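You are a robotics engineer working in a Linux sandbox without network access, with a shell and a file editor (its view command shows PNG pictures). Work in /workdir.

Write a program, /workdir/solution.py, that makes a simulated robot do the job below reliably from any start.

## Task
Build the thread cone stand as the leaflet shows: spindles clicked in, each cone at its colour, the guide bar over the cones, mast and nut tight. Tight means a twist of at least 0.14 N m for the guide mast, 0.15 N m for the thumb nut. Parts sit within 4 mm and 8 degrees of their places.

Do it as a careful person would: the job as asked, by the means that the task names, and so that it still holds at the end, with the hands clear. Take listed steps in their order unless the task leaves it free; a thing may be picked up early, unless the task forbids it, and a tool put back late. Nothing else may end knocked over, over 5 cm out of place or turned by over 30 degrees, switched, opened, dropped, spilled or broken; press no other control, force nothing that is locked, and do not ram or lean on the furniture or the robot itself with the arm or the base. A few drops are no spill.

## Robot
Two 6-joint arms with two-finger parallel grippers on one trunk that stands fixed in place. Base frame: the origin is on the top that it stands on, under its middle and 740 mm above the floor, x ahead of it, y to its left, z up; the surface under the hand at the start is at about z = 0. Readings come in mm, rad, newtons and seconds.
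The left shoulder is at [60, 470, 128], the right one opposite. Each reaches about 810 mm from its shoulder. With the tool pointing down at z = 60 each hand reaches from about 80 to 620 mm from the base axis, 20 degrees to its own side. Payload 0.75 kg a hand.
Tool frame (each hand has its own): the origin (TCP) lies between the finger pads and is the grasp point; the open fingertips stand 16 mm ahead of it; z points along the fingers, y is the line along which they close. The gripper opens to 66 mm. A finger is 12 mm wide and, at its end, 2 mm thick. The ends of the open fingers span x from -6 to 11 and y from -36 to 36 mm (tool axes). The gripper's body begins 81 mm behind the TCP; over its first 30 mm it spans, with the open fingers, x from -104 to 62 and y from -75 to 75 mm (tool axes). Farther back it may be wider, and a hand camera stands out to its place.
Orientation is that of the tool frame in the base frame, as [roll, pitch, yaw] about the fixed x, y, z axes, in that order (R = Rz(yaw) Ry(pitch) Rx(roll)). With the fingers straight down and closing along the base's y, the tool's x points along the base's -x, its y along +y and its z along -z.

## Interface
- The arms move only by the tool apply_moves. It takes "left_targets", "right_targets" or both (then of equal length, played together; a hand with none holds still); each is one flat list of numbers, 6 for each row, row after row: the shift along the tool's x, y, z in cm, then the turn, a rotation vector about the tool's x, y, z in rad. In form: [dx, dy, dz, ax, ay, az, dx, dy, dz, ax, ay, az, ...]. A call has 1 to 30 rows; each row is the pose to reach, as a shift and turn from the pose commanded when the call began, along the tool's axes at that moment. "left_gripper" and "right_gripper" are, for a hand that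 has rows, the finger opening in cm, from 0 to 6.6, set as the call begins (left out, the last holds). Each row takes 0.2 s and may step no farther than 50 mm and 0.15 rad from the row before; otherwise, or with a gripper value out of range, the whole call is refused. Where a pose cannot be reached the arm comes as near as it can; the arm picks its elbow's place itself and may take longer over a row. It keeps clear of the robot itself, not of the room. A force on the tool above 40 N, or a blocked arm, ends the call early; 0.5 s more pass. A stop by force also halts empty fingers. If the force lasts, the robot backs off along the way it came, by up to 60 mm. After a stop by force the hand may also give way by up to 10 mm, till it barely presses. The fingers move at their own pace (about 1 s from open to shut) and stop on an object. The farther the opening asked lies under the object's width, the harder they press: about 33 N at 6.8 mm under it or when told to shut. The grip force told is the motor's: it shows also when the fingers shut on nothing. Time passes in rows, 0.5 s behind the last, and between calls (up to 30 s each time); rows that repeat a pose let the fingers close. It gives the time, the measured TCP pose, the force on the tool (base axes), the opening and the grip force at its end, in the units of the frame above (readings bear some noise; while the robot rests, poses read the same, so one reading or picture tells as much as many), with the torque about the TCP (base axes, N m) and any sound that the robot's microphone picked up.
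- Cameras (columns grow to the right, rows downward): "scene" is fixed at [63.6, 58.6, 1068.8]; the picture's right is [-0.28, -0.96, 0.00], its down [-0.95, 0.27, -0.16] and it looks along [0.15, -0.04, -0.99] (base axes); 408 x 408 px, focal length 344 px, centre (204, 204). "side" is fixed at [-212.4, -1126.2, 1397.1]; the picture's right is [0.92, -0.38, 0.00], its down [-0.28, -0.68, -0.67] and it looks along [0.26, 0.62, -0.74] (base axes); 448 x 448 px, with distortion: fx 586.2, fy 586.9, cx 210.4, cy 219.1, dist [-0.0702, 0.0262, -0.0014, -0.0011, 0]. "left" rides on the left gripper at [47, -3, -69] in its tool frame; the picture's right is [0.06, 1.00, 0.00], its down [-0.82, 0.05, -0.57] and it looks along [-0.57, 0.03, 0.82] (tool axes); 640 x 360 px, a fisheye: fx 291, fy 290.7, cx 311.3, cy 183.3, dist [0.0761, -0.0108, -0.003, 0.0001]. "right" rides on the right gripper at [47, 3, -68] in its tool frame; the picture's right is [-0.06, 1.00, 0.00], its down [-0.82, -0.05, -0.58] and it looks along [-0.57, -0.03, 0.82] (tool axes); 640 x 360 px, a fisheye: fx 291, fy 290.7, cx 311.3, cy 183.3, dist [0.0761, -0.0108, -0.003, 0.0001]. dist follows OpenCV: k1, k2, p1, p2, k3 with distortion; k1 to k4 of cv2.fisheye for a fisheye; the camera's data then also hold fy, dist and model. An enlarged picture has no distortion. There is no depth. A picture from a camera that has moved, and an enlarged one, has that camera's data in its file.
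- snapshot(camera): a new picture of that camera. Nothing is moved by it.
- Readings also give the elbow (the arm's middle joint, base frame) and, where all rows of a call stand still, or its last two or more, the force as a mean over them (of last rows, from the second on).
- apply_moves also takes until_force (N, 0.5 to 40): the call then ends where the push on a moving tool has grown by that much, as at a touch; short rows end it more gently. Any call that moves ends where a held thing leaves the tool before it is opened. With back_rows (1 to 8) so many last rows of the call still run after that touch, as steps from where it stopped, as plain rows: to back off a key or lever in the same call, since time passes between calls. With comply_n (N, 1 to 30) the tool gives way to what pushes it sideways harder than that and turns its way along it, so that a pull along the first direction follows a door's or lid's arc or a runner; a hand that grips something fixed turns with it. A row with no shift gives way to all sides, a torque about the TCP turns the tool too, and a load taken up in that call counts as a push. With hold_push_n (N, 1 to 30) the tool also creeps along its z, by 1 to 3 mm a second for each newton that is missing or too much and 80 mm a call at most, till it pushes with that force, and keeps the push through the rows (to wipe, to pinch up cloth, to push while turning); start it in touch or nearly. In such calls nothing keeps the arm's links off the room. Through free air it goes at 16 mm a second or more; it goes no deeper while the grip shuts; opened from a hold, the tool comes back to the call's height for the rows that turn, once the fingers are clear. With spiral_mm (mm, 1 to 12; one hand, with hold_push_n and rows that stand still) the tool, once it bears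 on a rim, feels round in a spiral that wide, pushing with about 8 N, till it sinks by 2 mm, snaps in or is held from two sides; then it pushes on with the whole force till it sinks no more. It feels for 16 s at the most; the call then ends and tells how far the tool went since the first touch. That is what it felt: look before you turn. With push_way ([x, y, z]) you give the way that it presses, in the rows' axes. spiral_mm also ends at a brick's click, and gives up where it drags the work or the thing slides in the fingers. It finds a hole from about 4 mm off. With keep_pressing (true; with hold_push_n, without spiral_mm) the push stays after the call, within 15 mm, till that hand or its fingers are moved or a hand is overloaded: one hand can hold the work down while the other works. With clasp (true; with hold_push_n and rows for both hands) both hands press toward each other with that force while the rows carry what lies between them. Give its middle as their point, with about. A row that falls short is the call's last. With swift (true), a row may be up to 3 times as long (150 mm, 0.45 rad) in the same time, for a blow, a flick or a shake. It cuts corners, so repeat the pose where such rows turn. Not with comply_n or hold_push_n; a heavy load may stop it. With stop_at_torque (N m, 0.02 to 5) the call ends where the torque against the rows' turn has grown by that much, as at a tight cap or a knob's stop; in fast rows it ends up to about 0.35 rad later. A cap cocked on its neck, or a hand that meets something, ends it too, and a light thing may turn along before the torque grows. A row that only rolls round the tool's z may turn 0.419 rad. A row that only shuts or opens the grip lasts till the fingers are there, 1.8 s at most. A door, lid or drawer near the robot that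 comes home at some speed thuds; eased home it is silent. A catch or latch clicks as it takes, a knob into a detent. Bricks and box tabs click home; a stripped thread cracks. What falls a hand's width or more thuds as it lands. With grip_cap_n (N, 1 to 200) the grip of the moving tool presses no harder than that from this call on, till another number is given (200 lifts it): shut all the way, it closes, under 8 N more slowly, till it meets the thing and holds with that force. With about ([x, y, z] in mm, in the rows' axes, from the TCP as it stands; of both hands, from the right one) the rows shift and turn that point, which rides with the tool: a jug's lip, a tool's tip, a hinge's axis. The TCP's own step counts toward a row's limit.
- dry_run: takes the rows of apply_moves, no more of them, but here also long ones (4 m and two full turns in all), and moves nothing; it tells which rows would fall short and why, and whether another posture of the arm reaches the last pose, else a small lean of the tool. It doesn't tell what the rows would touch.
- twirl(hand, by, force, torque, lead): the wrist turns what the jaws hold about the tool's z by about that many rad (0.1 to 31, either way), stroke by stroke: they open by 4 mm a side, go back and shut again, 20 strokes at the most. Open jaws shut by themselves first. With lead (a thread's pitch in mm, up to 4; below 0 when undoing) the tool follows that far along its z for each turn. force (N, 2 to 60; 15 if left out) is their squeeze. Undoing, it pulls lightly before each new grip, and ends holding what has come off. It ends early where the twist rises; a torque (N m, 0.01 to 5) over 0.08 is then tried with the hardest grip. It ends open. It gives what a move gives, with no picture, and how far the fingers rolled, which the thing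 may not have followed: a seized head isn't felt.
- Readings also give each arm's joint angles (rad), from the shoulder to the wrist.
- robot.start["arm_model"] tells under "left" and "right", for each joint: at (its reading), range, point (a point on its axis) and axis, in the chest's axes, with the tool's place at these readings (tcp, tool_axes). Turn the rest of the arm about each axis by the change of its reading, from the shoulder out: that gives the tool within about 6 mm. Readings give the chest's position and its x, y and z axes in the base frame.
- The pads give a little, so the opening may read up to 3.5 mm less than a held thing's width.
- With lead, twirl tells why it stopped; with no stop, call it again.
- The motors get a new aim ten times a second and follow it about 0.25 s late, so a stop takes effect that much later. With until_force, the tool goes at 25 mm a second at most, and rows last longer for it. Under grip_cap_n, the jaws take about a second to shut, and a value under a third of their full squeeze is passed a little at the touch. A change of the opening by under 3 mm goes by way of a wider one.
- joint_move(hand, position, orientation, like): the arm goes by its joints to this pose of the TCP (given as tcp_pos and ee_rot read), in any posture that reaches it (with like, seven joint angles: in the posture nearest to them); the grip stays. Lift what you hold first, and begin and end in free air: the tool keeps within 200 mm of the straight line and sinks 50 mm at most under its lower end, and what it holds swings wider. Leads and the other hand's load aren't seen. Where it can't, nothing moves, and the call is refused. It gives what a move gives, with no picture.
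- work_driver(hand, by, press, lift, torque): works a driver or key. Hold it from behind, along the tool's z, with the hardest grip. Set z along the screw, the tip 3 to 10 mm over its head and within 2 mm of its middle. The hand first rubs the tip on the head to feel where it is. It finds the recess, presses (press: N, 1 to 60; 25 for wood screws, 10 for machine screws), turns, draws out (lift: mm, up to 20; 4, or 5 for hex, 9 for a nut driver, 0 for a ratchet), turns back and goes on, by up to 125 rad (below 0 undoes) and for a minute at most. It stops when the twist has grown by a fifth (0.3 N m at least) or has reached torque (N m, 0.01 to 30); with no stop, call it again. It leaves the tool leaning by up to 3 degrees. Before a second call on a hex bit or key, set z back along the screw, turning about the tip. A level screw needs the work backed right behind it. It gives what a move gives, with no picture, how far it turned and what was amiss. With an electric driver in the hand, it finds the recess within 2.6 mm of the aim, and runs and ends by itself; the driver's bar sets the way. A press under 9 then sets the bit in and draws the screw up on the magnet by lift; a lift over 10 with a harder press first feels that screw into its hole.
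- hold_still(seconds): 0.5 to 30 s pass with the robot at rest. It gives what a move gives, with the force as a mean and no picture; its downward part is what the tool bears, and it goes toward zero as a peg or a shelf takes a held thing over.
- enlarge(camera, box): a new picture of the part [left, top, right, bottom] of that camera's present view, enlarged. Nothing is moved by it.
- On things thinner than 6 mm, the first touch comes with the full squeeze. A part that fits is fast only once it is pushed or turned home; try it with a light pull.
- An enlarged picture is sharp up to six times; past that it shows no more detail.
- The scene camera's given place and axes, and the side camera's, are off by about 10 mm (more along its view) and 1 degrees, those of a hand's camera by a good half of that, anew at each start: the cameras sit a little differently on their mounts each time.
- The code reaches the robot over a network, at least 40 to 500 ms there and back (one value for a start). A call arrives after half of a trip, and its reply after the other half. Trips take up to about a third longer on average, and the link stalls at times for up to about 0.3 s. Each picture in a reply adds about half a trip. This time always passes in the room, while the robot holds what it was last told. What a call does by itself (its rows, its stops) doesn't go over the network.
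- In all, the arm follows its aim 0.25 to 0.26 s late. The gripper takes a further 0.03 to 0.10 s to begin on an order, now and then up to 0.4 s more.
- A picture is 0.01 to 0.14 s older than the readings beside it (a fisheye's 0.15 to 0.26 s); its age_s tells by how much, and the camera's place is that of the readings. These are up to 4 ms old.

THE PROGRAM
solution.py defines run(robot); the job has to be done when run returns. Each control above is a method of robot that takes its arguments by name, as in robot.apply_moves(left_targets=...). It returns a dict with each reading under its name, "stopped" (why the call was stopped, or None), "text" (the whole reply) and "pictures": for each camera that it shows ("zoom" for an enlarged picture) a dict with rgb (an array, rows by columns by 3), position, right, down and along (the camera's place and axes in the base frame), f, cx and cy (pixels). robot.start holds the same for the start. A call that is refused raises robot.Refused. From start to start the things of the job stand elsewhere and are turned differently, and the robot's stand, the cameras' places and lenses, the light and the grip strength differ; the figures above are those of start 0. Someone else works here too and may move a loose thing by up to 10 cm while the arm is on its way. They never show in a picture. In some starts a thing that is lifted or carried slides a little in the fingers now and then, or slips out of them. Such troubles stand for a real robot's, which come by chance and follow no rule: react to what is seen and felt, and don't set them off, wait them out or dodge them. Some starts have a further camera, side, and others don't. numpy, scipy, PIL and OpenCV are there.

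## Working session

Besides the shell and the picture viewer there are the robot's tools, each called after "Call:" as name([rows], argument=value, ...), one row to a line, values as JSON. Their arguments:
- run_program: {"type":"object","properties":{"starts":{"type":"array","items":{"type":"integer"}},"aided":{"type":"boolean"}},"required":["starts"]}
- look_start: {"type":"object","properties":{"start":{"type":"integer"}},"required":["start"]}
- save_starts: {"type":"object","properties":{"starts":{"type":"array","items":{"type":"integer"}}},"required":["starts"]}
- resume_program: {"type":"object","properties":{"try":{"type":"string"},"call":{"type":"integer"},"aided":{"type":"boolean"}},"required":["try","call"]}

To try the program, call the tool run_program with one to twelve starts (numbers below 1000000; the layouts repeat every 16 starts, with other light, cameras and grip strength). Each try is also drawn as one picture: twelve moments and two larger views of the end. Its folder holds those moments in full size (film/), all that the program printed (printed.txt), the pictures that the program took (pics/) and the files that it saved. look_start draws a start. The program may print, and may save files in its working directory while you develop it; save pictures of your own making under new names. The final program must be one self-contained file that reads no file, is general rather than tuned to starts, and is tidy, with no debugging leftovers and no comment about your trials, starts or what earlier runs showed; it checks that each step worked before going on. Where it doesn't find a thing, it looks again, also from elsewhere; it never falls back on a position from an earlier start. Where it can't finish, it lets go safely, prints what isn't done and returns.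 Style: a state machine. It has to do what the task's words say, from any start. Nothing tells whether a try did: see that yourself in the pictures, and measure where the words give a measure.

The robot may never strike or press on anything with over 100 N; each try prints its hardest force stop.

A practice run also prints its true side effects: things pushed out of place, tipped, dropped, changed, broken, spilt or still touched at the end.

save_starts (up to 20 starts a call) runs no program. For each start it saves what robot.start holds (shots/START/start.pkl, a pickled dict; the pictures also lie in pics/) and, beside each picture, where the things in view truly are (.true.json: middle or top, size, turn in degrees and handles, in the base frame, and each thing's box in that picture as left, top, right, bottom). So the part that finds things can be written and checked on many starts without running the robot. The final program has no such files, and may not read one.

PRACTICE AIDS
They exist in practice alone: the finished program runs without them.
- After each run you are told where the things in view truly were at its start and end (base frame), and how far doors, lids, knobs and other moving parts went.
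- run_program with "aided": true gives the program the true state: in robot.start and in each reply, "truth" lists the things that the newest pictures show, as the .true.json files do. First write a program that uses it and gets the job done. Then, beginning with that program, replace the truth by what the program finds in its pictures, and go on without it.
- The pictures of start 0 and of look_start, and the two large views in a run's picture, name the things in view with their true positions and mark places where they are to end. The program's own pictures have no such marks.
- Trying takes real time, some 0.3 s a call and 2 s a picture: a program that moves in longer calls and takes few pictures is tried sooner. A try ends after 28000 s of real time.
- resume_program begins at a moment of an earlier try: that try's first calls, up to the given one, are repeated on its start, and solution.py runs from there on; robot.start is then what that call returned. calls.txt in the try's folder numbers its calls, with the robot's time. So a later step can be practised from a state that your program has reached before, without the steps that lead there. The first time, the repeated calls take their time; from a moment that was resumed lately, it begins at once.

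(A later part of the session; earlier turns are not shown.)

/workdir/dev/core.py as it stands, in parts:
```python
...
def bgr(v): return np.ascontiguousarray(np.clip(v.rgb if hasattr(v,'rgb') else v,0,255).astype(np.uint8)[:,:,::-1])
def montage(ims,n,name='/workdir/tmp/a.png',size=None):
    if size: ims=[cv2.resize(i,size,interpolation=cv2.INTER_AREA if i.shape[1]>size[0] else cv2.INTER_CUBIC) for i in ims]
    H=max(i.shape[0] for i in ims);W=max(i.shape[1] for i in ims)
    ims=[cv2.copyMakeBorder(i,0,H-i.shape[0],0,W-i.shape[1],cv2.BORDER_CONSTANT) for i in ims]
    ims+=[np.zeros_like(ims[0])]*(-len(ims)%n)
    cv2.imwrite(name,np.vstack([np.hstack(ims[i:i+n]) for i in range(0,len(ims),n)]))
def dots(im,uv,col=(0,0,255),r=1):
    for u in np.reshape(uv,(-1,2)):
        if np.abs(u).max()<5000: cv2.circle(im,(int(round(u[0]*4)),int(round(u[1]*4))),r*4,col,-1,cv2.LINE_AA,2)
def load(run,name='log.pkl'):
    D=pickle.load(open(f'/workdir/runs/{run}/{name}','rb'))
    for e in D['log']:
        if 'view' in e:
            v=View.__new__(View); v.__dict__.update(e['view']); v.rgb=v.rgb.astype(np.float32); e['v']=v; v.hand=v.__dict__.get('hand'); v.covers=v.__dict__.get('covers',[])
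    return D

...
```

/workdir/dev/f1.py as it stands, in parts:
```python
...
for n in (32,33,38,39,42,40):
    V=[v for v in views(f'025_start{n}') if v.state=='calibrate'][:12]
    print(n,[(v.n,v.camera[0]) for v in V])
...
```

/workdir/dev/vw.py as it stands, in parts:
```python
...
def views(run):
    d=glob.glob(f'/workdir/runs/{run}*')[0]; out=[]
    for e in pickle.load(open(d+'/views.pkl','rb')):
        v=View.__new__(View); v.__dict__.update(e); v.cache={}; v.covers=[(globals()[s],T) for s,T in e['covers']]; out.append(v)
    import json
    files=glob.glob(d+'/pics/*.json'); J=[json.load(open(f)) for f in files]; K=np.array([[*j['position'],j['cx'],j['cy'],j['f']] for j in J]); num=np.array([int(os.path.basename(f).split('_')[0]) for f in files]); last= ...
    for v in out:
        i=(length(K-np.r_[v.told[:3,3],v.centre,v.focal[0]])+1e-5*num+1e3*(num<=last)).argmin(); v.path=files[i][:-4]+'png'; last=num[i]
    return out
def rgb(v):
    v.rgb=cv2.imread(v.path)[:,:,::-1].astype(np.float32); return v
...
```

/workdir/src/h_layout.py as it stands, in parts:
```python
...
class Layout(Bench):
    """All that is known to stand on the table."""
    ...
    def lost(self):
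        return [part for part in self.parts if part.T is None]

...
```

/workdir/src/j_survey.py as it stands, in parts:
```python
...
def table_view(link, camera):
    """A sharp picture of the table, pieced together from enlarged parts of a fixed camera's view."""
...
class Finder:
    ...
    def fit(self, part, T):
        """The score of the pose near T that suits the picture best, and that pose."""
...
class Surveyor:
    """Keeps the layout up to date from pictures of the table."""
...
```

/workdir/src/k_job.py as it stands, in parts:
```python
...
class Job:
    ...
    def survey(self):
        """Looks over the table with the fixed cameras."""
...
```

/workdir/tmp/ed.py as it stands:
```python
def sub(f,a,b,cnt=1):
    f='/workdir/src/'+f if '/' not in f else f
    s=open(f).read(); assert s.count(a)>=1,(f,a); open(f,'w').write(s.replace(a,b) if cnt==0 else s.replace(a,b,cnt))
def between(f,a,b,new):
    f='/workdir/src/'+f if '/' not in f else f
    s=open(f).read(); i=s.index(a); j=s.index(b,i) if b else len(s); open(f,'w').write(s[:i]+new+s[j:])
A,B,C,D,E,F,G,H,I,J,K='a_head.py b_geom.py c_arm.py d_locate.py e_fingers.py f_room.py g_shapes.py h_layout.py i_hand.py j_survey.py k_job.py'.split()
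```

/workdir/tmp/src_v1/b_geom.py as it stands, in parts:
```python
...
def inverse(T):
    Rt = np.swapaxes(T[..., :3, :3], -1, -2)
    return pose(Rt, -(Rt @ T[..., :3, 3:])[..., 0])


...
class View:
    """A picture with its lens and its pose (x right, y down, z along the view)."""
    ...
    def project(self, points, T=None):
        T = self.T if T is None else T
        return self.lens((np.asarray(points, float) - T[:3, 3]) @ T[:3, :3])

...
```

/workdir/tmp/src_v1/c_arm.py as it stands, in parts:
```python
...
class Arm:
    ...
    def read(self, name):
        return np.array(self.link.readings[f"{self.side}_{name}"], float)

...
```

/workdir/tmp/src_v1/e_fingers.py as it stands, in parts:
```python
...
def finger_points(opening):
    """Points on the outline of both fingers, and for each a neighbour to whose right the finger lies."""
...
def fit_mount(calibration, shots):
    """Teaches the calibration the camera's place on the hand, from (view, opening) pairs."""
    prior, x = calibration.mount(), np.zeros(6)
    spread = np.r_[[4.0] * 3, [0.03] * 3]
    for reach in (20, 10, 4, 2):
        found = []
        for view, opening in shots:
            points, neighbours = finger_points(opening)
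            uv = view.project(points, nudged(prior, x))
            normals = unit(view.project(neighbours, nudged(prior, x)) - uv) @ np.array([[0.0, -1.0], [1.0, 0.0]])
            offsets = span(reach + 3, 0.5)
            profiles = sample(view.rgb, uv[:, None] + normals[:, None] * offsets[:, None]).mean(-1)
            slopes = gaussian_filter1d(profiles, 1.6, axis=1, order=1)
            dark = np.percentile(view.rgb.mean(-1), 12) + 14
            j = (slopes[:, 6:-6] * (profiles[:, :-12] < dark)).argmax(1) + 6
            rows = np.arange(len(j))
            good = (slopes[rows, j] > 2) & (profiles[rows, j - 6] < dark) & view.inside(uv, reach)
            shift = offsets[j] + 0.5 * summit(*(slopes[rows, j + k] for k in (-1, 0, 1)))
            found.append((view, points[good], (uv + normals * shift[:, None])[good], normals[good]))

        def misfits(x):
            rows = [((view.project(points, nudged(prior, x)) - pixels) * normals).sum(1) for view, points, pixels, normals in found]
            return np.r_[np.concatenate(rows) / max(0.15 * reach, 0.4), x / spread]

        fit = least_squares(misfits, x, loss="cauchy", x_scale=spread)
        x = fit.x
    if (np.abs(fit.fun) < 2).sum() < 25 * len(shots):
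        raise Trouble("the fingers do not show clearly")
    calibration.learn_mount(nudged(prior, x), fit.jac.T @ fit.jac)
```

View /workdir/tmp/a.png

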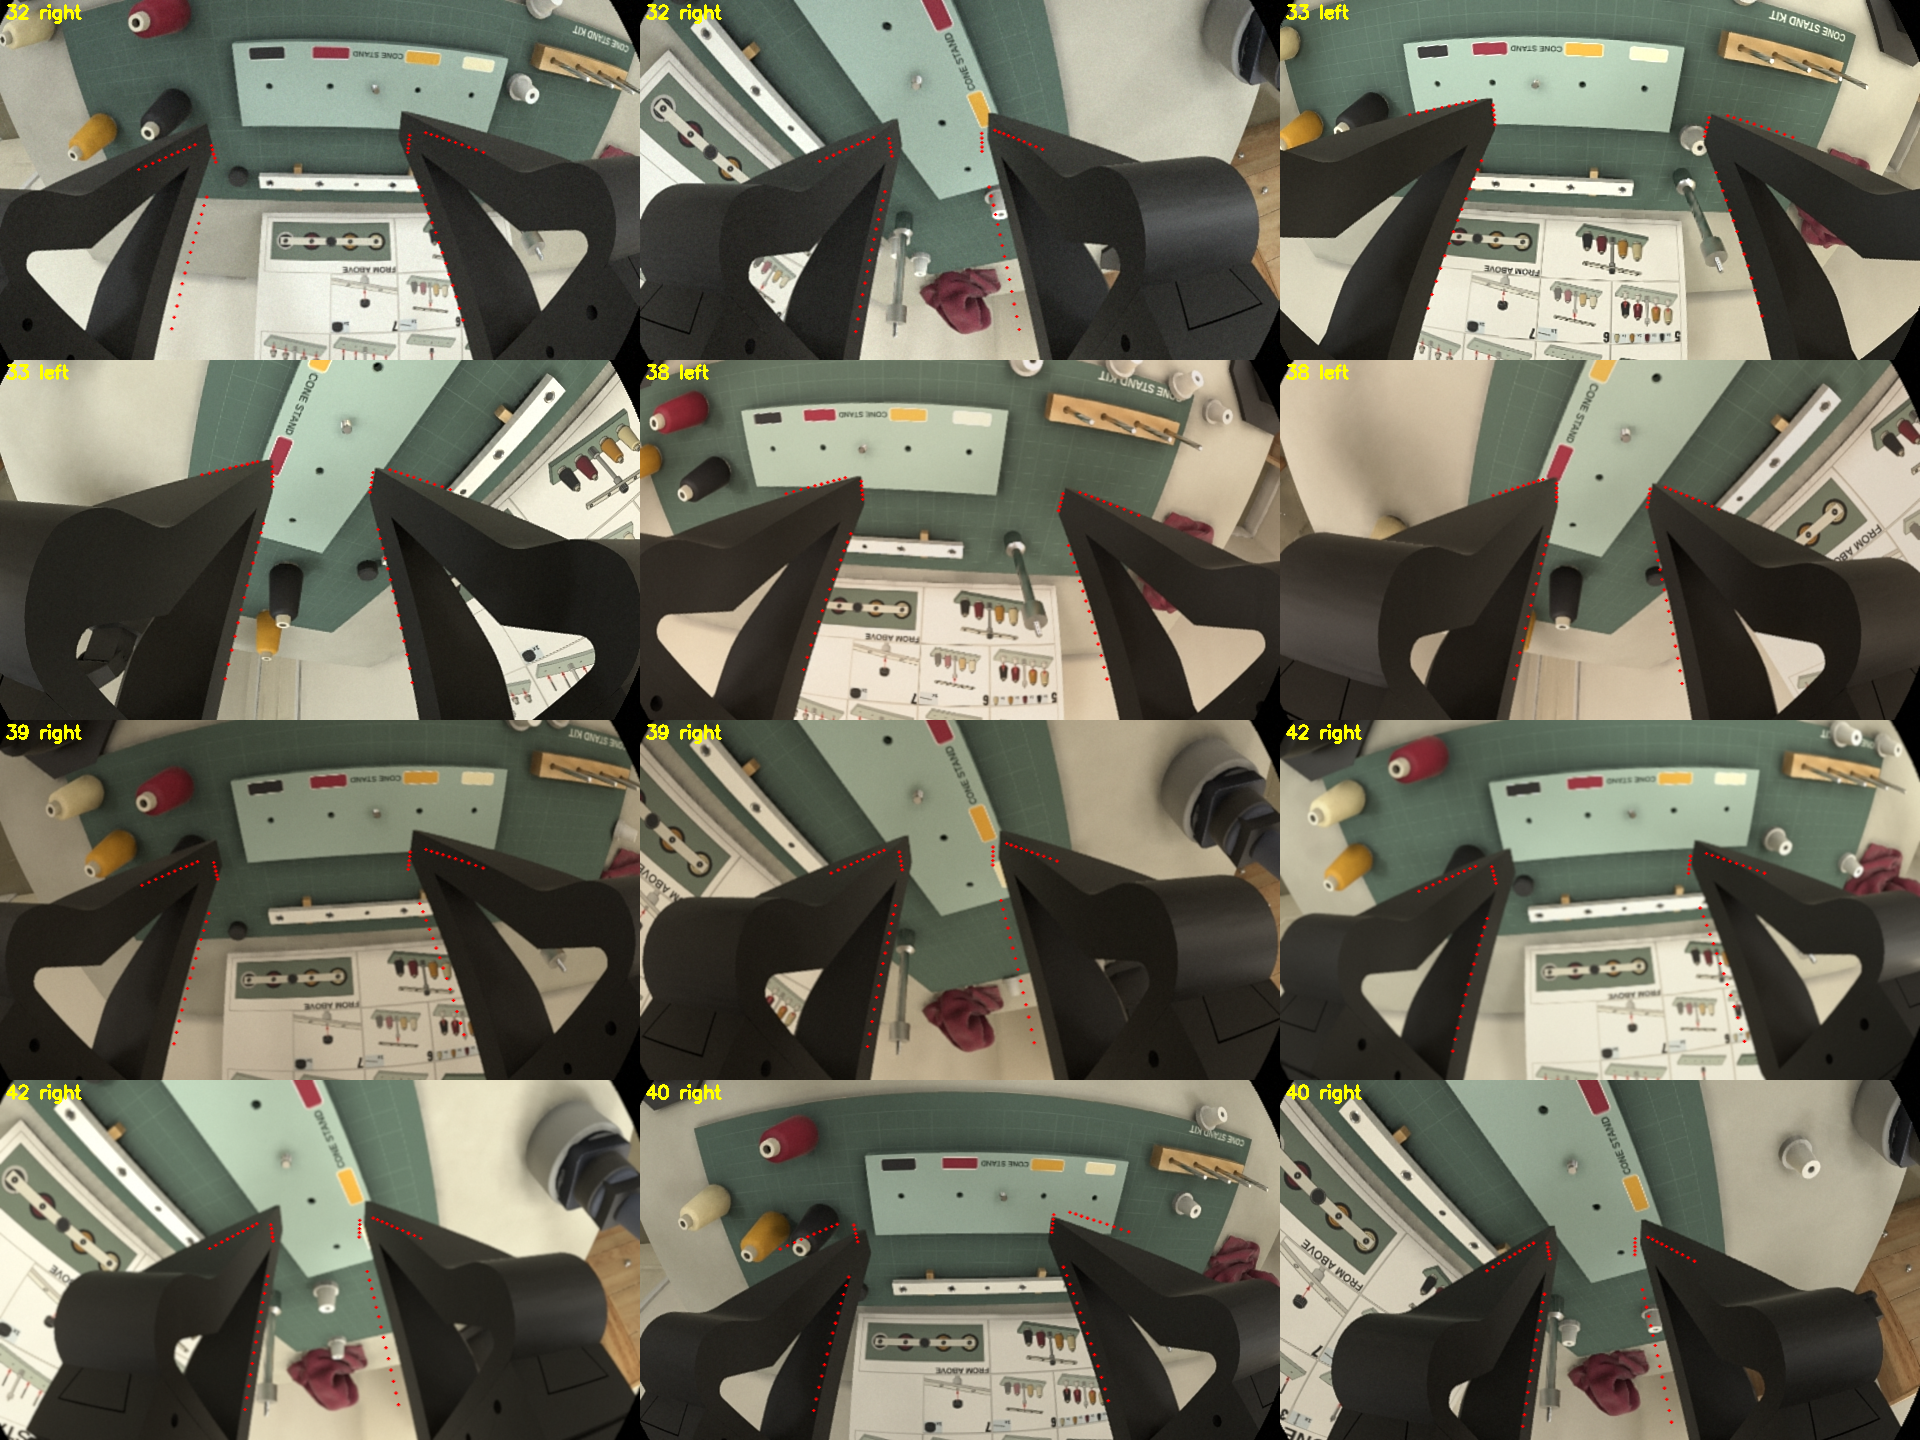

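```bash
cd /workdir/dev; cat > f2.py <<'E'
from vw import *
import inspect
src=open('../src/e_fingers.py').read()
src=src.replace("        x = fit.x\n","        x = fit.x\n        print('   ',reach,[len(f[1]) for f in found],(np.abs(fit.fun)<2).sum(),x[:3],np.degrees(x[3:]),round(dark))\n")
exec(src)
class Cal:
    def __init__(s,T): s.T=T
    def mount(s): return s.T
    def learn_mount(s,T,i): s.T=T
for n in map(int,sys.argv[1:]):
    W=[v for v in views(f'025_start{n}') if v.state=='calibrate']
    for side in('left','right'):
        V=[rgb(v) for v in W if v.camera==side][:6]
        if not V: continue
        print(n,side,[round(v.hand[1],1) for v in V]); c=Cal(inverse(V[-1].hand[0])@V[-1].T)
        try: fit_mount(c,[(v,(66,30)[k%2]) for k,v in enumerate(V)])
        except Trouble as e: print('  FAIL')
E
OMP_NUM_THREADS=1 timeout 200 python f2.py 32 33 38 39 42 40; ls ../runs/025_start34 ../runs/025_start34/pics | tr '\n' ' '; free -m
```

```text
32 left [66.1, 30.1, 66.1, 30.1, 66.1, 30.1]
    20 [58, 56, 14, 8, 13, 49] 134 [-4.24  6.36  2.36] [0.2  1.95 4.96] 49
    10 [58, 54, 10, 0, 16, 41] 97 [-4.61  5.71  1.87] [-0.48  2.3   5.06] 49
    4 [47, 47, 5, 0, 11, 16] 64 [-4.68  5.87  2.2 ] [-0.25  2.22  5.04] 49
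    2 [36, 41, 3, 0, 4, 11] 59 [-4.83  5.05  2.56] [-0.28  2.34  4.39] 49
  FAIL
32 right [66.1, 30.1, 66.1, 30.1, 66.1, 30.1]
    20 [58, 31, 50, 51, 52, 30] 173 [-0.62 -1.27  2.11] [-0.2   1.5  -0.42] 50
    10 [58, 18, 29, 49, 49, 20] 144 [ 0.07 -1.59  4.29] [-0.07  1.06 -0.71] 50
    4 [50, 11, 27, 45, 46, 1] 125 [ 0.04 -0.76  3.74] [ 0.04  0.79 -0.19] 50
    2 [44, 9, 24, 39, 42, 0] 126 [-0.1  -0.55  1.67] [ 0.05  0.46 -0.07] 50
  FAIL
33 left [66.1, 30.0, 66.1, 30.0, 66.1, 30.0]
    20 [58, 34, 49, 36, 45, 43] 195 [ 0.53 -0.17  3.35] [-0.33  0.58 -0.1 ] 41
    10 [58, 19, 49, 32, 44, 25] 161 [ 0.99 -0.59  5.05] [-0.21  0.1  -0.48] 41
    4 [55, 15, 44, 22, 41, 14] 128 [ 0.54 -1.3   3.98] [-0.38  0.3  -0.96] 41
    2 [46, 13, 39, 20, 35, 11] 116 [ 0.5  -1.36  3.55] [-0.36  0.24 -1.01] 41
  FAIL
38 left [65.9, 30.0, 65.9, 30.0, 65.9, 30.0]
    20 [54, 34, 41, 35, 44, 39] 140 [-1.79 -0.47 -0.36] [-0.1   2.42  0.11] 45
    10 [47, 25, 38, 31, 31, 27] 120 [-0.92 -1.19  2.12] [ 0.23  1.61 -0.56] 45
    4 [38, 10, 30, 23, 26, 5] 99 [-0.92 -1.04  2.15] [ 0.34  1.67 -0.5 ] 45
    2 [34, 10, 25, 21, 20, 4] 87 [-0.99 -0.86  2.  ] [ 0.44  1.78 -0.41] 45
  FAIL
39 left [66.0, 29.9, 66.0, 29.9, 66.0, 29.9]
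    20 [37, 40, 30, 24, 53, 49] 159 [ 0.66 -1.2   0.05] [-0.18 -0.42 -0.44] 40
    10 [32, 30, 28, 21, 50, 49] 133 [ 0.43 -0.59 -0.36] [-0.07 -0.08 -0.17] 40
    4 [21, 15, 22, 2, 50, 34] 105 [ 0.16 -0.53 -0.15] [-0.1   0.11 -0.17] 40
    2 [16, 8, 19, 2, 50, 33] 102 [ 0.17 -0.64  0.07] [-0.19  0.04 -0.19] 40
  FAIL
39 right [66.0, 29.9, 66.0, 29.9, 66.0, 29.9]
    20 [58, 28, 48, 46, 49, 31] 172 [-0.58 -3.71  1.6 ] [-0.85  0.78 -2.29] 34
    10 [54, 9, 34, 36, 48, 10] 148 [-0.36 -2.28  1.21] [-0.44  0.62 -1.38] 34
    4 [45, 9, 26, 32, 41, 2] 137 [-0.09 -0.62  1.29] [ 0.05  0.21 -0.43] 34
    2 [41, 8, 19, 30, 35, 2] 136 [-0.02 -0.54  1.36] [ 0.08  0.13 -0.39] 34
  FAIL
42 left [65.9, 30.0, 65.9, 30.0, 65.9, 30.0]
    20 [58, 40, 7, 40, 8, 31] 122 [-2.37 -2.14 14.83] [-5.06 -2.34  0.32] 50
    10 [53, 35, 8, 35, 8, 17] 97 [-1.08 -1.64 16.82] [-5.13 -3.56  0.94] 50
    4 [44, 34, 4, 30, 3, 8] 67 [ 0.79 -2.73 21.42] [-5.74 -6.56  0.3 ] 50
    2 [35, 25, 2, 26, 2, 5] 50 [ 1.33 -3.44 23.18] [-6.05 -7.68 -0.2 ] 50
  FAIL
42 right [65.9, 30.0, 65.9, 30.0, 65.9, 30.0]
    20 [55, 28, 50, 39, 35, 28] 174 [-5.48 -6.1   8.45] [-2.21  1.39 -4.68] 48
    10 [49, 14, 48, 34, 31, 17] 162 [-5.04 -4.81  6.77] [-1.56  0.51 -4.2 ] 48
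    4 [39, 15, 43, 26, 27, 15] 138 [-4.76 -4.02  6.24] [-1.34  0.15 -3.73] 48
    2 [38, 14, 40, 24, 26, 14] 132 [-4.81 -4.28  5.67] [-1.31  0.03 -3.95] 48
  FAIL
40 left [66.0, 30.0, 66.0, 30.0, 66.0, 30.0]
    20 [58, 34, 57, 33, 53, 53] 251 [-0.23 -0.51 -0.64] [-0.22  0.25  0.02] 42
    10 [58, 22, 55, 30, 54, 51] 250 [-0.12 -0.5  -0.53] [-0.21  0.17  0.  ] 42
    4 [57, 22, 57, 30, 54, 35] 255 [-0.08 -0.48 -0.48] [-0.19  0.14  0.  ] 42
    2 [57, 22, 56, 31, 54, 31] 251 [-0.1 -0.5 -0.5] [-0.2   0.15 -0.  ] 42
40 right [66.0, 30.0, 66.0, 30.0, 66.0, 30.0]
    20 [55, 52, 52, 54, 58, 50] 278 [-0.12  0.58  1.48] [0.09 0.18 0.89] 37
    10 [55, 51, 39, 52, 58, 50] 273 [0.01 0.56 1.38] [0.1  0.14 0.91] 37
    4 [53, 47, 39, 52, 58, 23] 268 [0.04 0.66 1.39] [0.13 0.13 0.96] 37
    2 [52, 46, 38, 52, 58, 22] 265 [0.04 0.68 1.39] [0.14 0.13 0.97] 37
../runs/025_start34: calls.txt ck_0.pkl ck_4.pkl film film.png notes.txt pics printed.txt solution.py  ../runs/025_start34/pics: 000_left.json 000_left.png 000_right.json 000_right.png 000_scene.json 000_scene.png 000_side.json 000_side.png 006_scene.json 006_scene.png 007_zoom.json 007_zoom.png 008_zoom.json 008_zoom.png 009_zoom.json 009_zoom.png 010_zoom.json 010_zoom.png 011_zoom.json 011_zoom.png 012_zoom.json 012_zoom.png 013_zoom.json 013_zoom.png 014_zoom.json 014_zoom.png 015_zoom.json 015_zoom.png 016_zoom.json 016_zoom.png 018_zoom.json 018_zoom.png                total        used        free      shared  buff/cache   available
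Mem:            3984         502        2816          13         896        3481
Swap:              0           0           0
```

```bash
cd /workdir/dev; cat > f3.py <<'E'
from vw import *
src=open('../src/e_fingers.py').read().replace('< 25 * len(shots)','< 0'); exec(src)
class Cal:
    def __init__(s,T): s.T=T
    def mount(s): return s.T
    def learn_mount(s,T,i): s.T=T
ims=[]
for n,side in ((32,'left'),(39,'right')):
    V=[rgb(v) for v in views(f'025_start{n}') if v.state=='calibrate' and v.camera==side][:6]
    c=Cal(inverse(V[-1].hand[0])@V[-1].T); fit_mount(c,[(v,(66,30)[k%2]) for k,v in enumerate(V)])
    for v in V:
        im=cv2.convertScaleAbs(bgr(v),alpha=1.5); dots(im,v.project(finger_points(round(v.hand[1]))[0],c.T)); ims.append(im); print(v.path)
montage(ims,3)
E
OMP_NUM_THREADS=1 timeout 200 python f3.py | tr '\n' ' '
```

```text
/workdir/runs/025_start32/pics/292_right.png /workdir/runs/025_start32/pics/346_right.png /workdir/runs/025_start32/pics/418_right.png /workdir/runs/025_start32/pics/420_right.png /workdir/runs/025_start32/pics/422_right.png /workdir/runs/025_start32/pics/030_left.png /workdir/runs/025_start39/pics/035_right.png /workdir/runs/025_start39/pics/037_right.png /workdir/runs/025_start39/pics/040_right.png /workdir/runs/025_start39/pics/042_right.png /workdir/runs/025_start39/pics/045_right.png /workdir/runs/025_start39/pics/048_right.png 
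```

View /workdir/tmp/a.png

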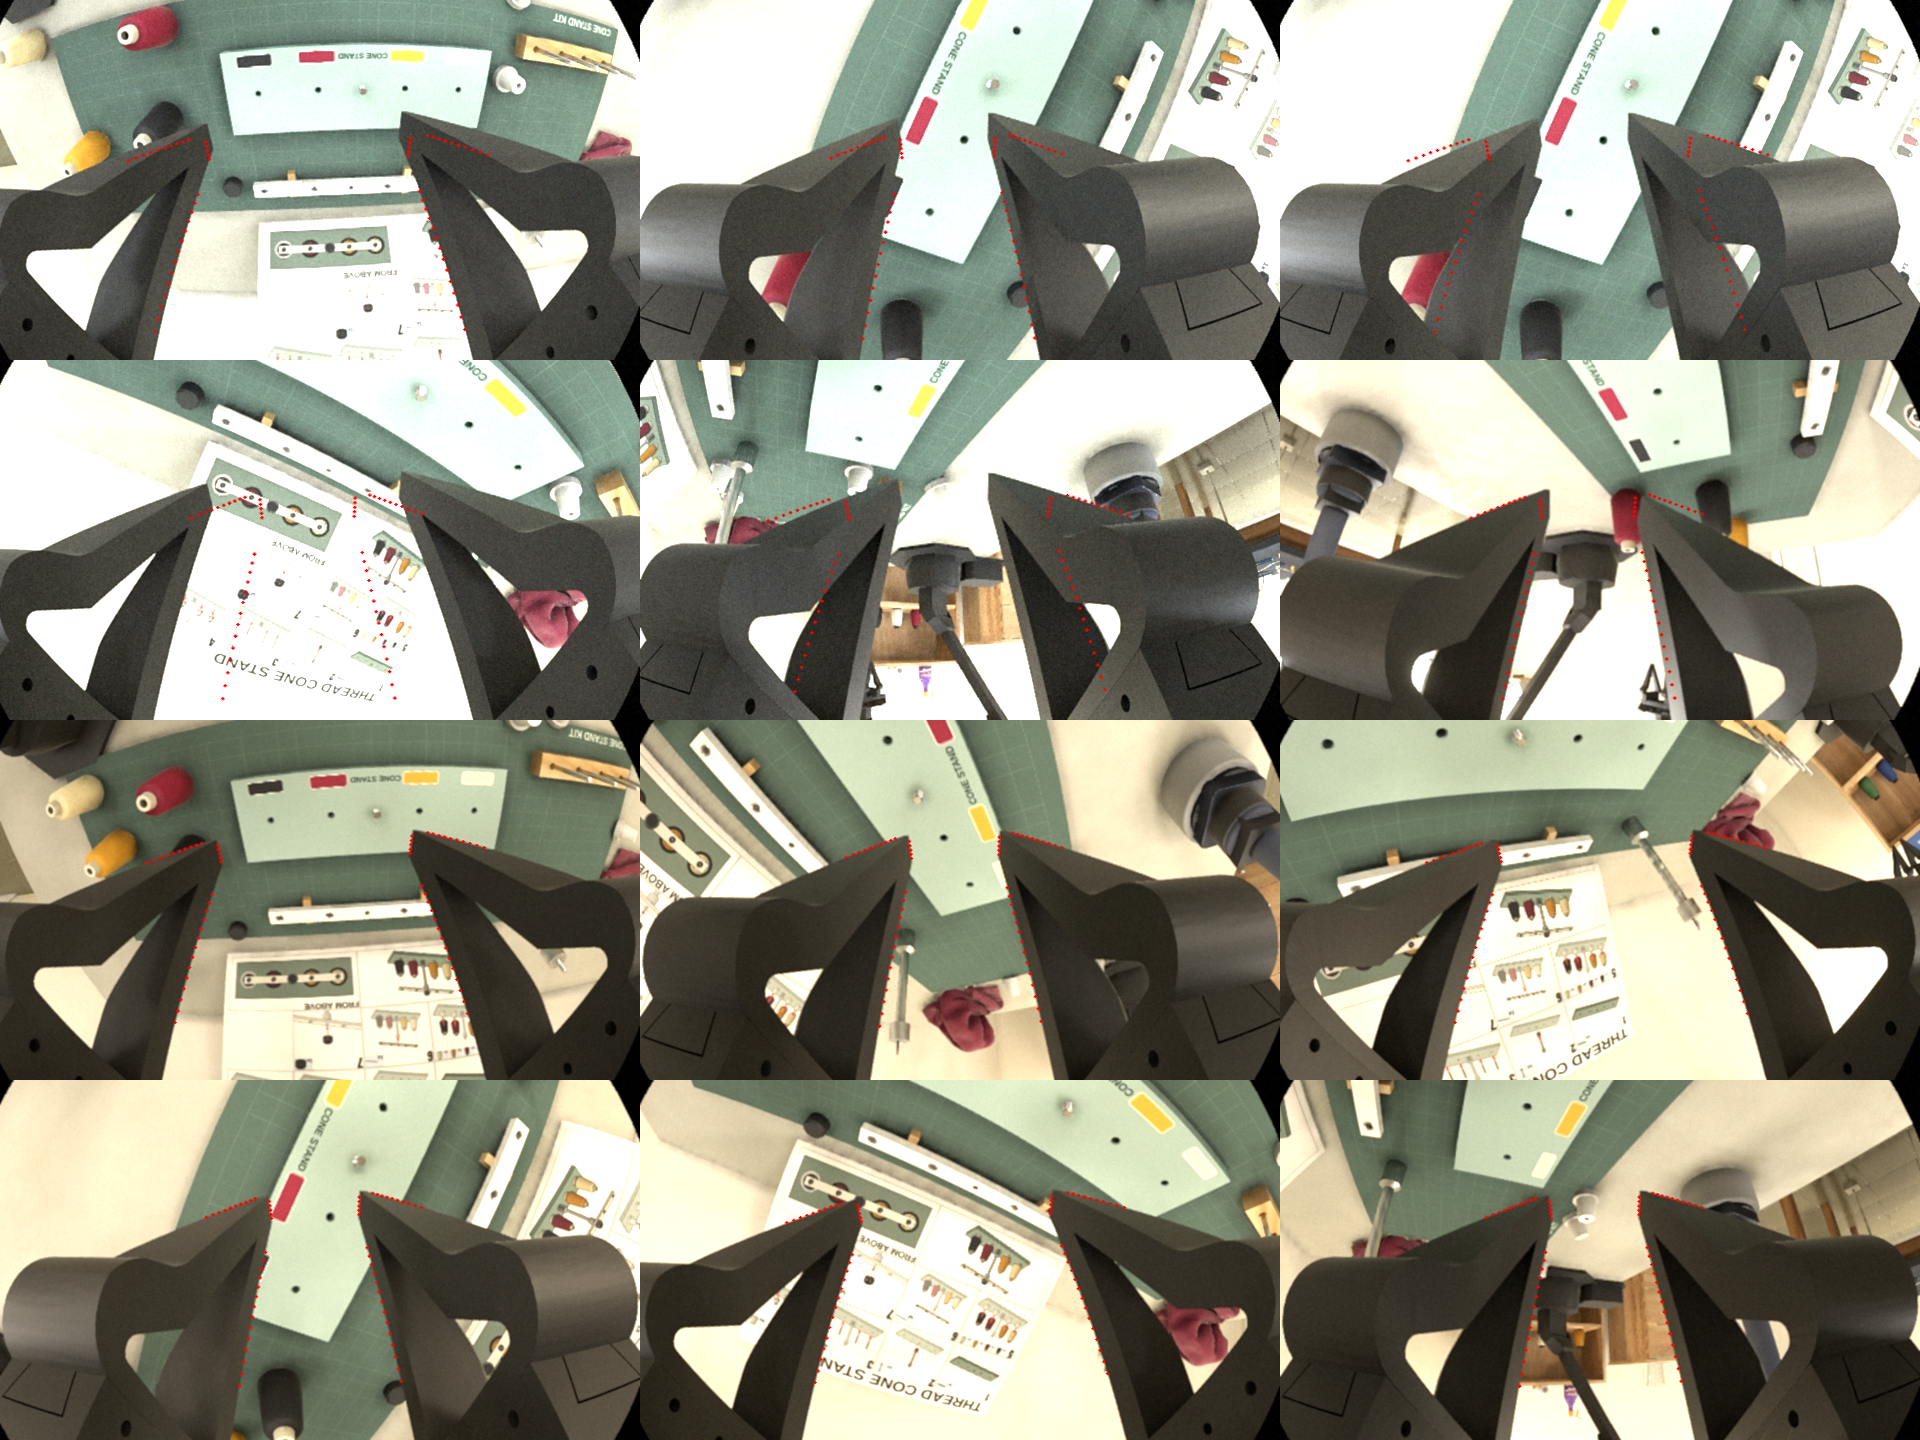

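```bash
cd /workdir/dev; ls ../runs/025_start32/pics/*.png | wc -l; ls ../runs/025_start32/pics/*.png | xargs -n1 basename | head -50 | tr '\n' ' '; echo; ls ../runs/025_start40/pics/*.png | wc -l; python - <<'E'
from vw import *
print(len(views('025_start32')),len(views('025_start40')))
E
du -sh ../runs; df -h /workdir | tail -1
```

```text
218
000_left.png 000_right.png 000_scene.png 000_side.png 007_scene.png 008_zoom.png 009_zoom.png 010_zoom.png 011_zoom.png 012_zoom.png 013_zoom.png 016_left.png 019_left.png 021_left.png 024_left.png 027_left.png 030_left.png 036_right.png 038_right.png 041_right.png 044_right.png 046_right.png 049_right.png 055_scene.png 056_zoom.png 057_zoom.png 058_zoom.png 059_zoom.png 060_zoom.png 061_zoom.png 064_right.png 066_right.png 069_right.png 071_right.png 074_right.png 076_right.png 083_scene.png 084_zoom.png 085_zoom.png 086_zoom.png 087_zoom.png 088_zoom.png 089_zoom.png 092_right.png 094_right.png 096_right.png 099_right.png 101_right.png 104_right.png 110_scene.png 
146
214 142
2.0G	../runs
/dev/vda        252G  3.7G   78G   5% /xargs: basename: terminated by signal 13
```

```bash
cd /workdir/dev; python - <<'E'
s=open('vw.py').read(); i=s.index('    import json'); j=s.index('    return out')
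s=s[:i]+'''    files=sorted([f for f in glob.glob(d+'/pics/*.png') if not os.path.basename(f).startswith('000')],key=lambda f:int(os.path.basename(f).split('_')[0]))[-len(out):]
    for v,f in zip(out,files): v.path=f
'''+s[j:]; open('vw.py','w').write(s)
import sys; sys.path.insert(0,'../tmp')
from ed import *
sub(E,"dark = np.percentile(view.rgb.mean(-1), 12) + 14","dark = np.percentile(view.rgb.mean(-1), 33) + 20")
E
cat > f2.py <<'E'
from vw import *
src=open('../src/e_fingers.py').read()
src=src.replace("    if (np.abs(fit.fun)","    print([len(f[1]) for f in found],(np.abs(fit.fun)<2).sum(),x[:3],np.degrees(x[3:]),round(dark),np.sqrt(np.diag(np.linalg.inv(fit.jac.T@fit.jac)))[:3])\n    if (np.abs(fit.fun)")
exec(src)
class Cal:
    def __init__(s,T): s.T=T
    def mount(s): return s.T
    def learn_mount(s,T,i): s.T=T
for n in map(int,sys.argv[1:]):
    W=[v for v in views(f'025_start{n}') if v.state=='calibrate']
    for side in('left','right'):
        V=[rgb(v) for v in W if v.camera==side][:6]
        if not V: continue
        print(n,side[0],end=' '); c=Cal(inverse(V[-1].hand[0])@V[-1].T)
        try: fit_mount(c,[(v,(66,30)[k%2]) for k,v in enumerate(V)])
        except Trouble as e: print('  FAIL')
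E
OMP_NUM_THREADS=1 timeout 300 python f2.py 32 33 35 36 37 38 39 40 41 42 43
cat > s8.py <<'E'
from s7 import *
import json,os,resource,faulthandler
faulthandler.dump_traceback_later(100)
class Replay:
    def __init__(s,d,first=1): s.files=sorted([f for f in glob.glob(d+'/pics/*.png') if int(os.path.basename(f).split('_')[0])>=first],key=lambda f:int(os.path.basename(f).split('_')[0]))
    def picture(s,camera,box=None):
        f=s.files.pop(0); j=json.load(open(f[:-3]+'json')); j['rgb']=cv2.imread(f)[:,:,::-1]; return View(j)
if __name__=='__main__':
    v=table_view(Replay(glob.glob('/workdir/runs/'+sys.argv[1])[0]),'scene'); print(v.size); cv2.imwrite('../tmp/a.png',cv2.resize(bgr(v),(900,900)))
    L=Layout(); L.shoulders=[np.array([60,s*470,128]) for s in(1,-1)]; S=Surveyor(L); t=time.time(); S.survey('scene',v); print(time.time()-t,*map(str,L.lost()),resource.getrusage(0).ru_maxrss/1e3)
E
OMP_NUM_THREADS=1 timeout 130 python s8.py 025_start34 2>&1 | tail
```

```text
32 l [58, 53, 58, 54, 56, 41] 317 [-0.13 -1.21  0.53] [-0.23  0.15 -0.89] 73 [0.09 0.1  0.11]
32 r [55, 55, 46, 52, 58, 47] 310 [-0.06 -0.02  0.78] [0.12 0.06 0.28] 74 [0.09 0.09 0.11]
33 l [57, 41, 55, 39, 58, 38] 277 [ 0.08 -0.82  0.47] [-0.19 -0.   -0.67] 67 [0.06 0.06 0.08]
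35 l [55, 57, 58, 55, 54, 39] 318 [-0.08 -0.61  0.2 ] [-0.21  0.07 -0.08] 64 [0.09 0.1  0.11]
35 r [52, 56, 55, 54, 58, 50] 315 [-0.   -0.38  2.14] [ 0.11  0.18 -0.19] 67 [0.08 0.09 0.1 ]
36 l [57, 51, 56, 57, 58, 52] 328 [-0.16 -0.99  0.33] [-0.22  0.15 -0.51] 54 [0.06 0.07 0.08]
36 r [58, 58, 57, 55, 57, 51] 332 [-0.39  0.4   1.52] [0.15 0.2  0.24] 68 [0.12 0.14 0.15]
37 l [56, 54, 57, 58, 55, 53] 332 [-0.12 -1.16 -0.09] [-0.24  0.21 -0.71] 91 [0.11 0.14 0.14]
37 r [55, 56, 52, 56, 58, 51] 330 [0.01 0.01 0.87] [0.15 0.13 0.11] 62 [0.1  0.11 0.12]
38 l [58, 56, 56, 58, 57, 47] 331 [-0.01 -0.3  -0.02] [-0.18  0.08  0.49] 65 [0.07 0.08 0.09]
39 l [58, 54, 58, 58, 58, 45] 329 [ 0.03 -0.65  0.02] [-0.23  0.15 -0.18] 64 [0.1  0.11 0.12]
39 r [49, 54, 42, 54, 57, 50] 303 [-0.02 -0.38  1.4 ] [ 0.11  0.11 -0.28] 53 [0.09 0.09 0.1 ]
40 l [57, 57, 58, 57, 58, 42] 329 [-0.14 -0.49 -0.54] [-0.2   0.19 -0.  ] 62 [0.08 0.09 0.1 ]
40 r [52, 55, 58, 52, 58, 52] 324 [-0.01  0.69  1.35] [0.15 0.17 0.97] 62 [0.1  0.12 0.13]
41 l [57, 55, 58, 58, 53, 47] 324 [-0.1  -0.94  0.1 ] [-0.18  0.2  -0.6 ] 72 [0.09 0.09 0.11]
41 r [52, 58, 57, 52, 58, 49] 320 [ 0.23 -0.22  1.17] [ 0.12  0.08 -0.02] 75 [0.07 0.09 0.1 ]
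42 l [57, 57, 58, 57, 57, 54] 341 [ 0.24 -0.73 -0.21] [-0.19  0.03 -0.23] 67 [0.1  0.1  0.12]
42 r [49, 56, 54, 56, 58, 48] 313 [-0.25 -0.42  1.6 ] [ 0.15  0.14 -0.29] 73 [0.11 0.12 0.13]
43 l [52, 46, 58, 56, 57, 42] 309 [-0.01 -0.72  0.31] [-0.17  0.08 -0.05] 59 [0.07 0.09 0.1 ]
43 r [52, 57, 56, 55, 58, 45] 314 [ 0.28 -0.53  2.42] [ 0.12  0.17 -0.52] 76 [0.08 0.09 0.1 ]
[1385 1385]
28.854463577270508 554.812
```

```bash
dmesg 2>/dev/null | grep -i -E "oom|killed" | tail -3; cd /workdir; sed -n '305,347p' runs/025_start36/notes.txt | cut -c1-260; for s in 35 37 40 41 43; do echo == $s; grep -A8 STRAIGHTEN runs/025_start$s/notes.txt | grep -E "BAR" | cut -c1-140; done
```

```text
[506]   fit NUT 0.67 moved [-0.1  0.1  0.2] [1.1 0.1 0. ] at [-86.7 -62.    9.4] [ 0.1 -0.6] sd [0.1, 0.08, 0.23]
[508]   settle  gl-87.0,-61.8,28.1 
[509]   shut 26.6 21.1
[511]   fit NUT 0.72 moved [ 0.2 -0.5 -0.8] [-0.1 -0.2  0. ] at [-87.2 -62.1  38.4] [-0.1 -0.4] sd [0.12, 0.1, 0.18]
[511] PLACE t=1061 real 1230 
[515]   look (9, 4) [-0.1 -0.   0. ] [-0.  0.  0.] sd 0.5 base [314.4  59.2] 0.66
[516]   fit NUT 0.73 moved [ 0.  0. -0.] [-0.1 -0.  -0. ] at [ -1.1  10.1 224.8] [0.1 0. ] sd [0.08, 0.13, 0.17]
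[517]   fit MAST 0.74 moved [0. 0. 0.] [-0.2 -0.2 -0. ] at [-0. -0. 25.] [-0.2  0.2] sd [0.0, 0.0, 0.0]
[526]   feed True gl-2.0,-0.2,197.3 st-1.7,0.0,197.4 st-1.4,-0.1,197.6 st-0.1,0.5,196.3 st-0.3,1.2,195.5 st-0.6,1.5,195.9 st-0.7,1.4,197.7 si-0.0,0.3,189.7(F-1) 
[527]   stroke 0.0 si-0.0,0.3,189.7(F-1) tw 0.07
[527] LET_GO t=1098 real 1274 
[529] INSPECT t=1102 real 1277 
[530]   look (7, 0) [-0.1 -0.  -0. ] [-0.  0.  0.] sd 0.5 base [314.4  59.6] 0.63
[531]   fit NUT 0.68 moved [-0.   0.2  1. ] [-0.6 -0.6 -0. ] at [ -0.1  -0.1 189.5] [-0.1 -0.5] sd [0.09, 0.09, 0.22]
[531] STRAIGHTEN t=1102 real 1279 
[532]   look (7, 0) [-0.1 -0.  -0. ] [-0.  0.  0.] sd 0.5 base [314.4  59.6] 0.63
[533]   fit BAR 0.64 moved [ 0.4 -0.4  0.1] [-0.  -0.2 -0.1] at [  0.4  -0.4 175.1] [-0.2  0.1] sd [0.1, 0.1, 0.27]
[533] FASTEN t=1102 real 1282 
[536]   look (17, 7) [-0.1  0.4 -0.5] [-0.  0.  0.] sd 0.5 base [314.4  59.3] 0.64
[539]   settle  gl0.7,-0.4,207.6 si0.5,-0.4,202.9(F4) 
[540]   shut 26.6 20.6
[541]   stroke 0.0 si0.5,-0.4,202.9(F4) tw 0.07
[545]   settle  gl0.2,-0.6,204.3 
[546]   shut 26.6 20.6
[547]   stroke 0.0 gl0.2,-0.6,204.3 tw 0.01
[551]   settle  gl-0.1,0.1,205.0 
[552]   shut 26.6 21.3
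[553]   stroke 0.0 gl-0.1,0.1,205.0 tw 0.04
[557]   settle  gl-0.1,0.1,204.7 
[558]   shut 26.6 21.1
[559]   stroke 0.0 gl-0.1,0.1,204.7 tw 0.05
[563]   settle  gl0.6,0.2,204.6 
[564]   shut 26.6 21.2
[565]   stroke 0.0 gl0.6,0.2,204.6 tw 0.03
[569]   settle  gl-0.1,-0.7,205.6 
[570]   shut 26.6 20.9
[571]   reply apply_moves None stopped in row 23 (left hand): the torque grew by the amount asked; the com
[583]   stroke 0.20144209746616007 gl-0.1,-0.7,205.6 1.66:0.12 1.71:0.14 1.76:0.19 1.81:0.19 1.86:0.23 1.91:0.24 1.96:0.25 2.01:0.18 2.06:0.18 2.11:0.16 2.16:0.23 2.21:0.21 tw 0.21
[585] INSPECT t=1234 real 1480 
[586]   look (5, 1) [ 0.2 -0.2 -0.3] [-0. -0.  0.] sd 0.5 base [313.9  59.4] 0.58
[587]   fit NUT 0.73 moved [-0.5  0.1  0.4] [ 0.3  0.  -0. ] at [ -0.5   0.1 184.4] [ 0.  -0.3] sd [0.1, 0.08, 0.19]
[587] CHOOSE t=1234 real 1483 
[587] STRAIGHTEN t=1234 real 1483 
== 35
[508]   fit BAR 0.54 moved [0.9 0.5 0.2] [-0.  -0.3  0.1] at [  0.9   0.5 175.2] [-0.3  0. ] sd [0.06, 0.09, 0.24]
[570]   fit BAR 0.70 moved [-2.6  0.3  0.7] [ 0.  -0.5  0.9] at [ -2.7   0.3 175.7] [-0.5 -0. ] sd [0.11, 0.11, 0.29]
== 37
[578]   fit BAR 0.67 moved [-0.3  0.2  0.4] [ 0.  -0.2  0. ] at [ -0.3   0.2 175.4] [-0.2 -0. ] sd [0.14, 0.21, 0.26]
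[638]   fit BAR 0.75 moved [-0.2 -0.5  0.1] [-0.1 -0.4 -0.2] at [ -0.1  -0.5 175.1] [-0.4  0.1] sd [0.11, 0.1, 0.28]
== 40
[469]   fit BAR 0.62 moved [0.8 0.  0.3] [-0.1  0.2 -0.3] at [  0.8   0.  175.3] [0.2 0.1] sd [0.09, 0.08, 0.25]
[526]   fit BAR 0.73 moved [-1.  -0.4  0.4] [0.  0.1 0.2] at [ -1.   -0.4 175.4] [ 0.1 -0. ] sd [0.1, 0.09, 0.23]
== 41
[469]   fit BAR 0.63 moved [ 0.4 -0.3  0.3] [-0.1 -0.4 -0.2] at [  0.4  -0.3 175.3] [-0.4  0.1] sd [0.07, 0.08, 0.22]
[530]   fit BAR 0.77 moved [-0.5 -0.5  0.4] [-0.1 -0.3 -0.2] at [ -0.5  -0.5 175.4] [-0.3  0.1] sd [0.1, 0.11, 0.26]
== 43
[506]   fit BAR 0.53 moved [0.4 0.3 0.3] [-0.1 -0.4 -0. ] at [  0.4   0.3 175.3] [-0.4  0.1] sd [0.06, 0.08, 0.24]
[562]   fit BAR 0.65 moved [0.7 1.1 0.4] [ 0.1  0.4 -0.1] at [  0.7   1.1 175.4] [ 0.4 -0.1] sd [0.08, 0.09, 0.22]
```

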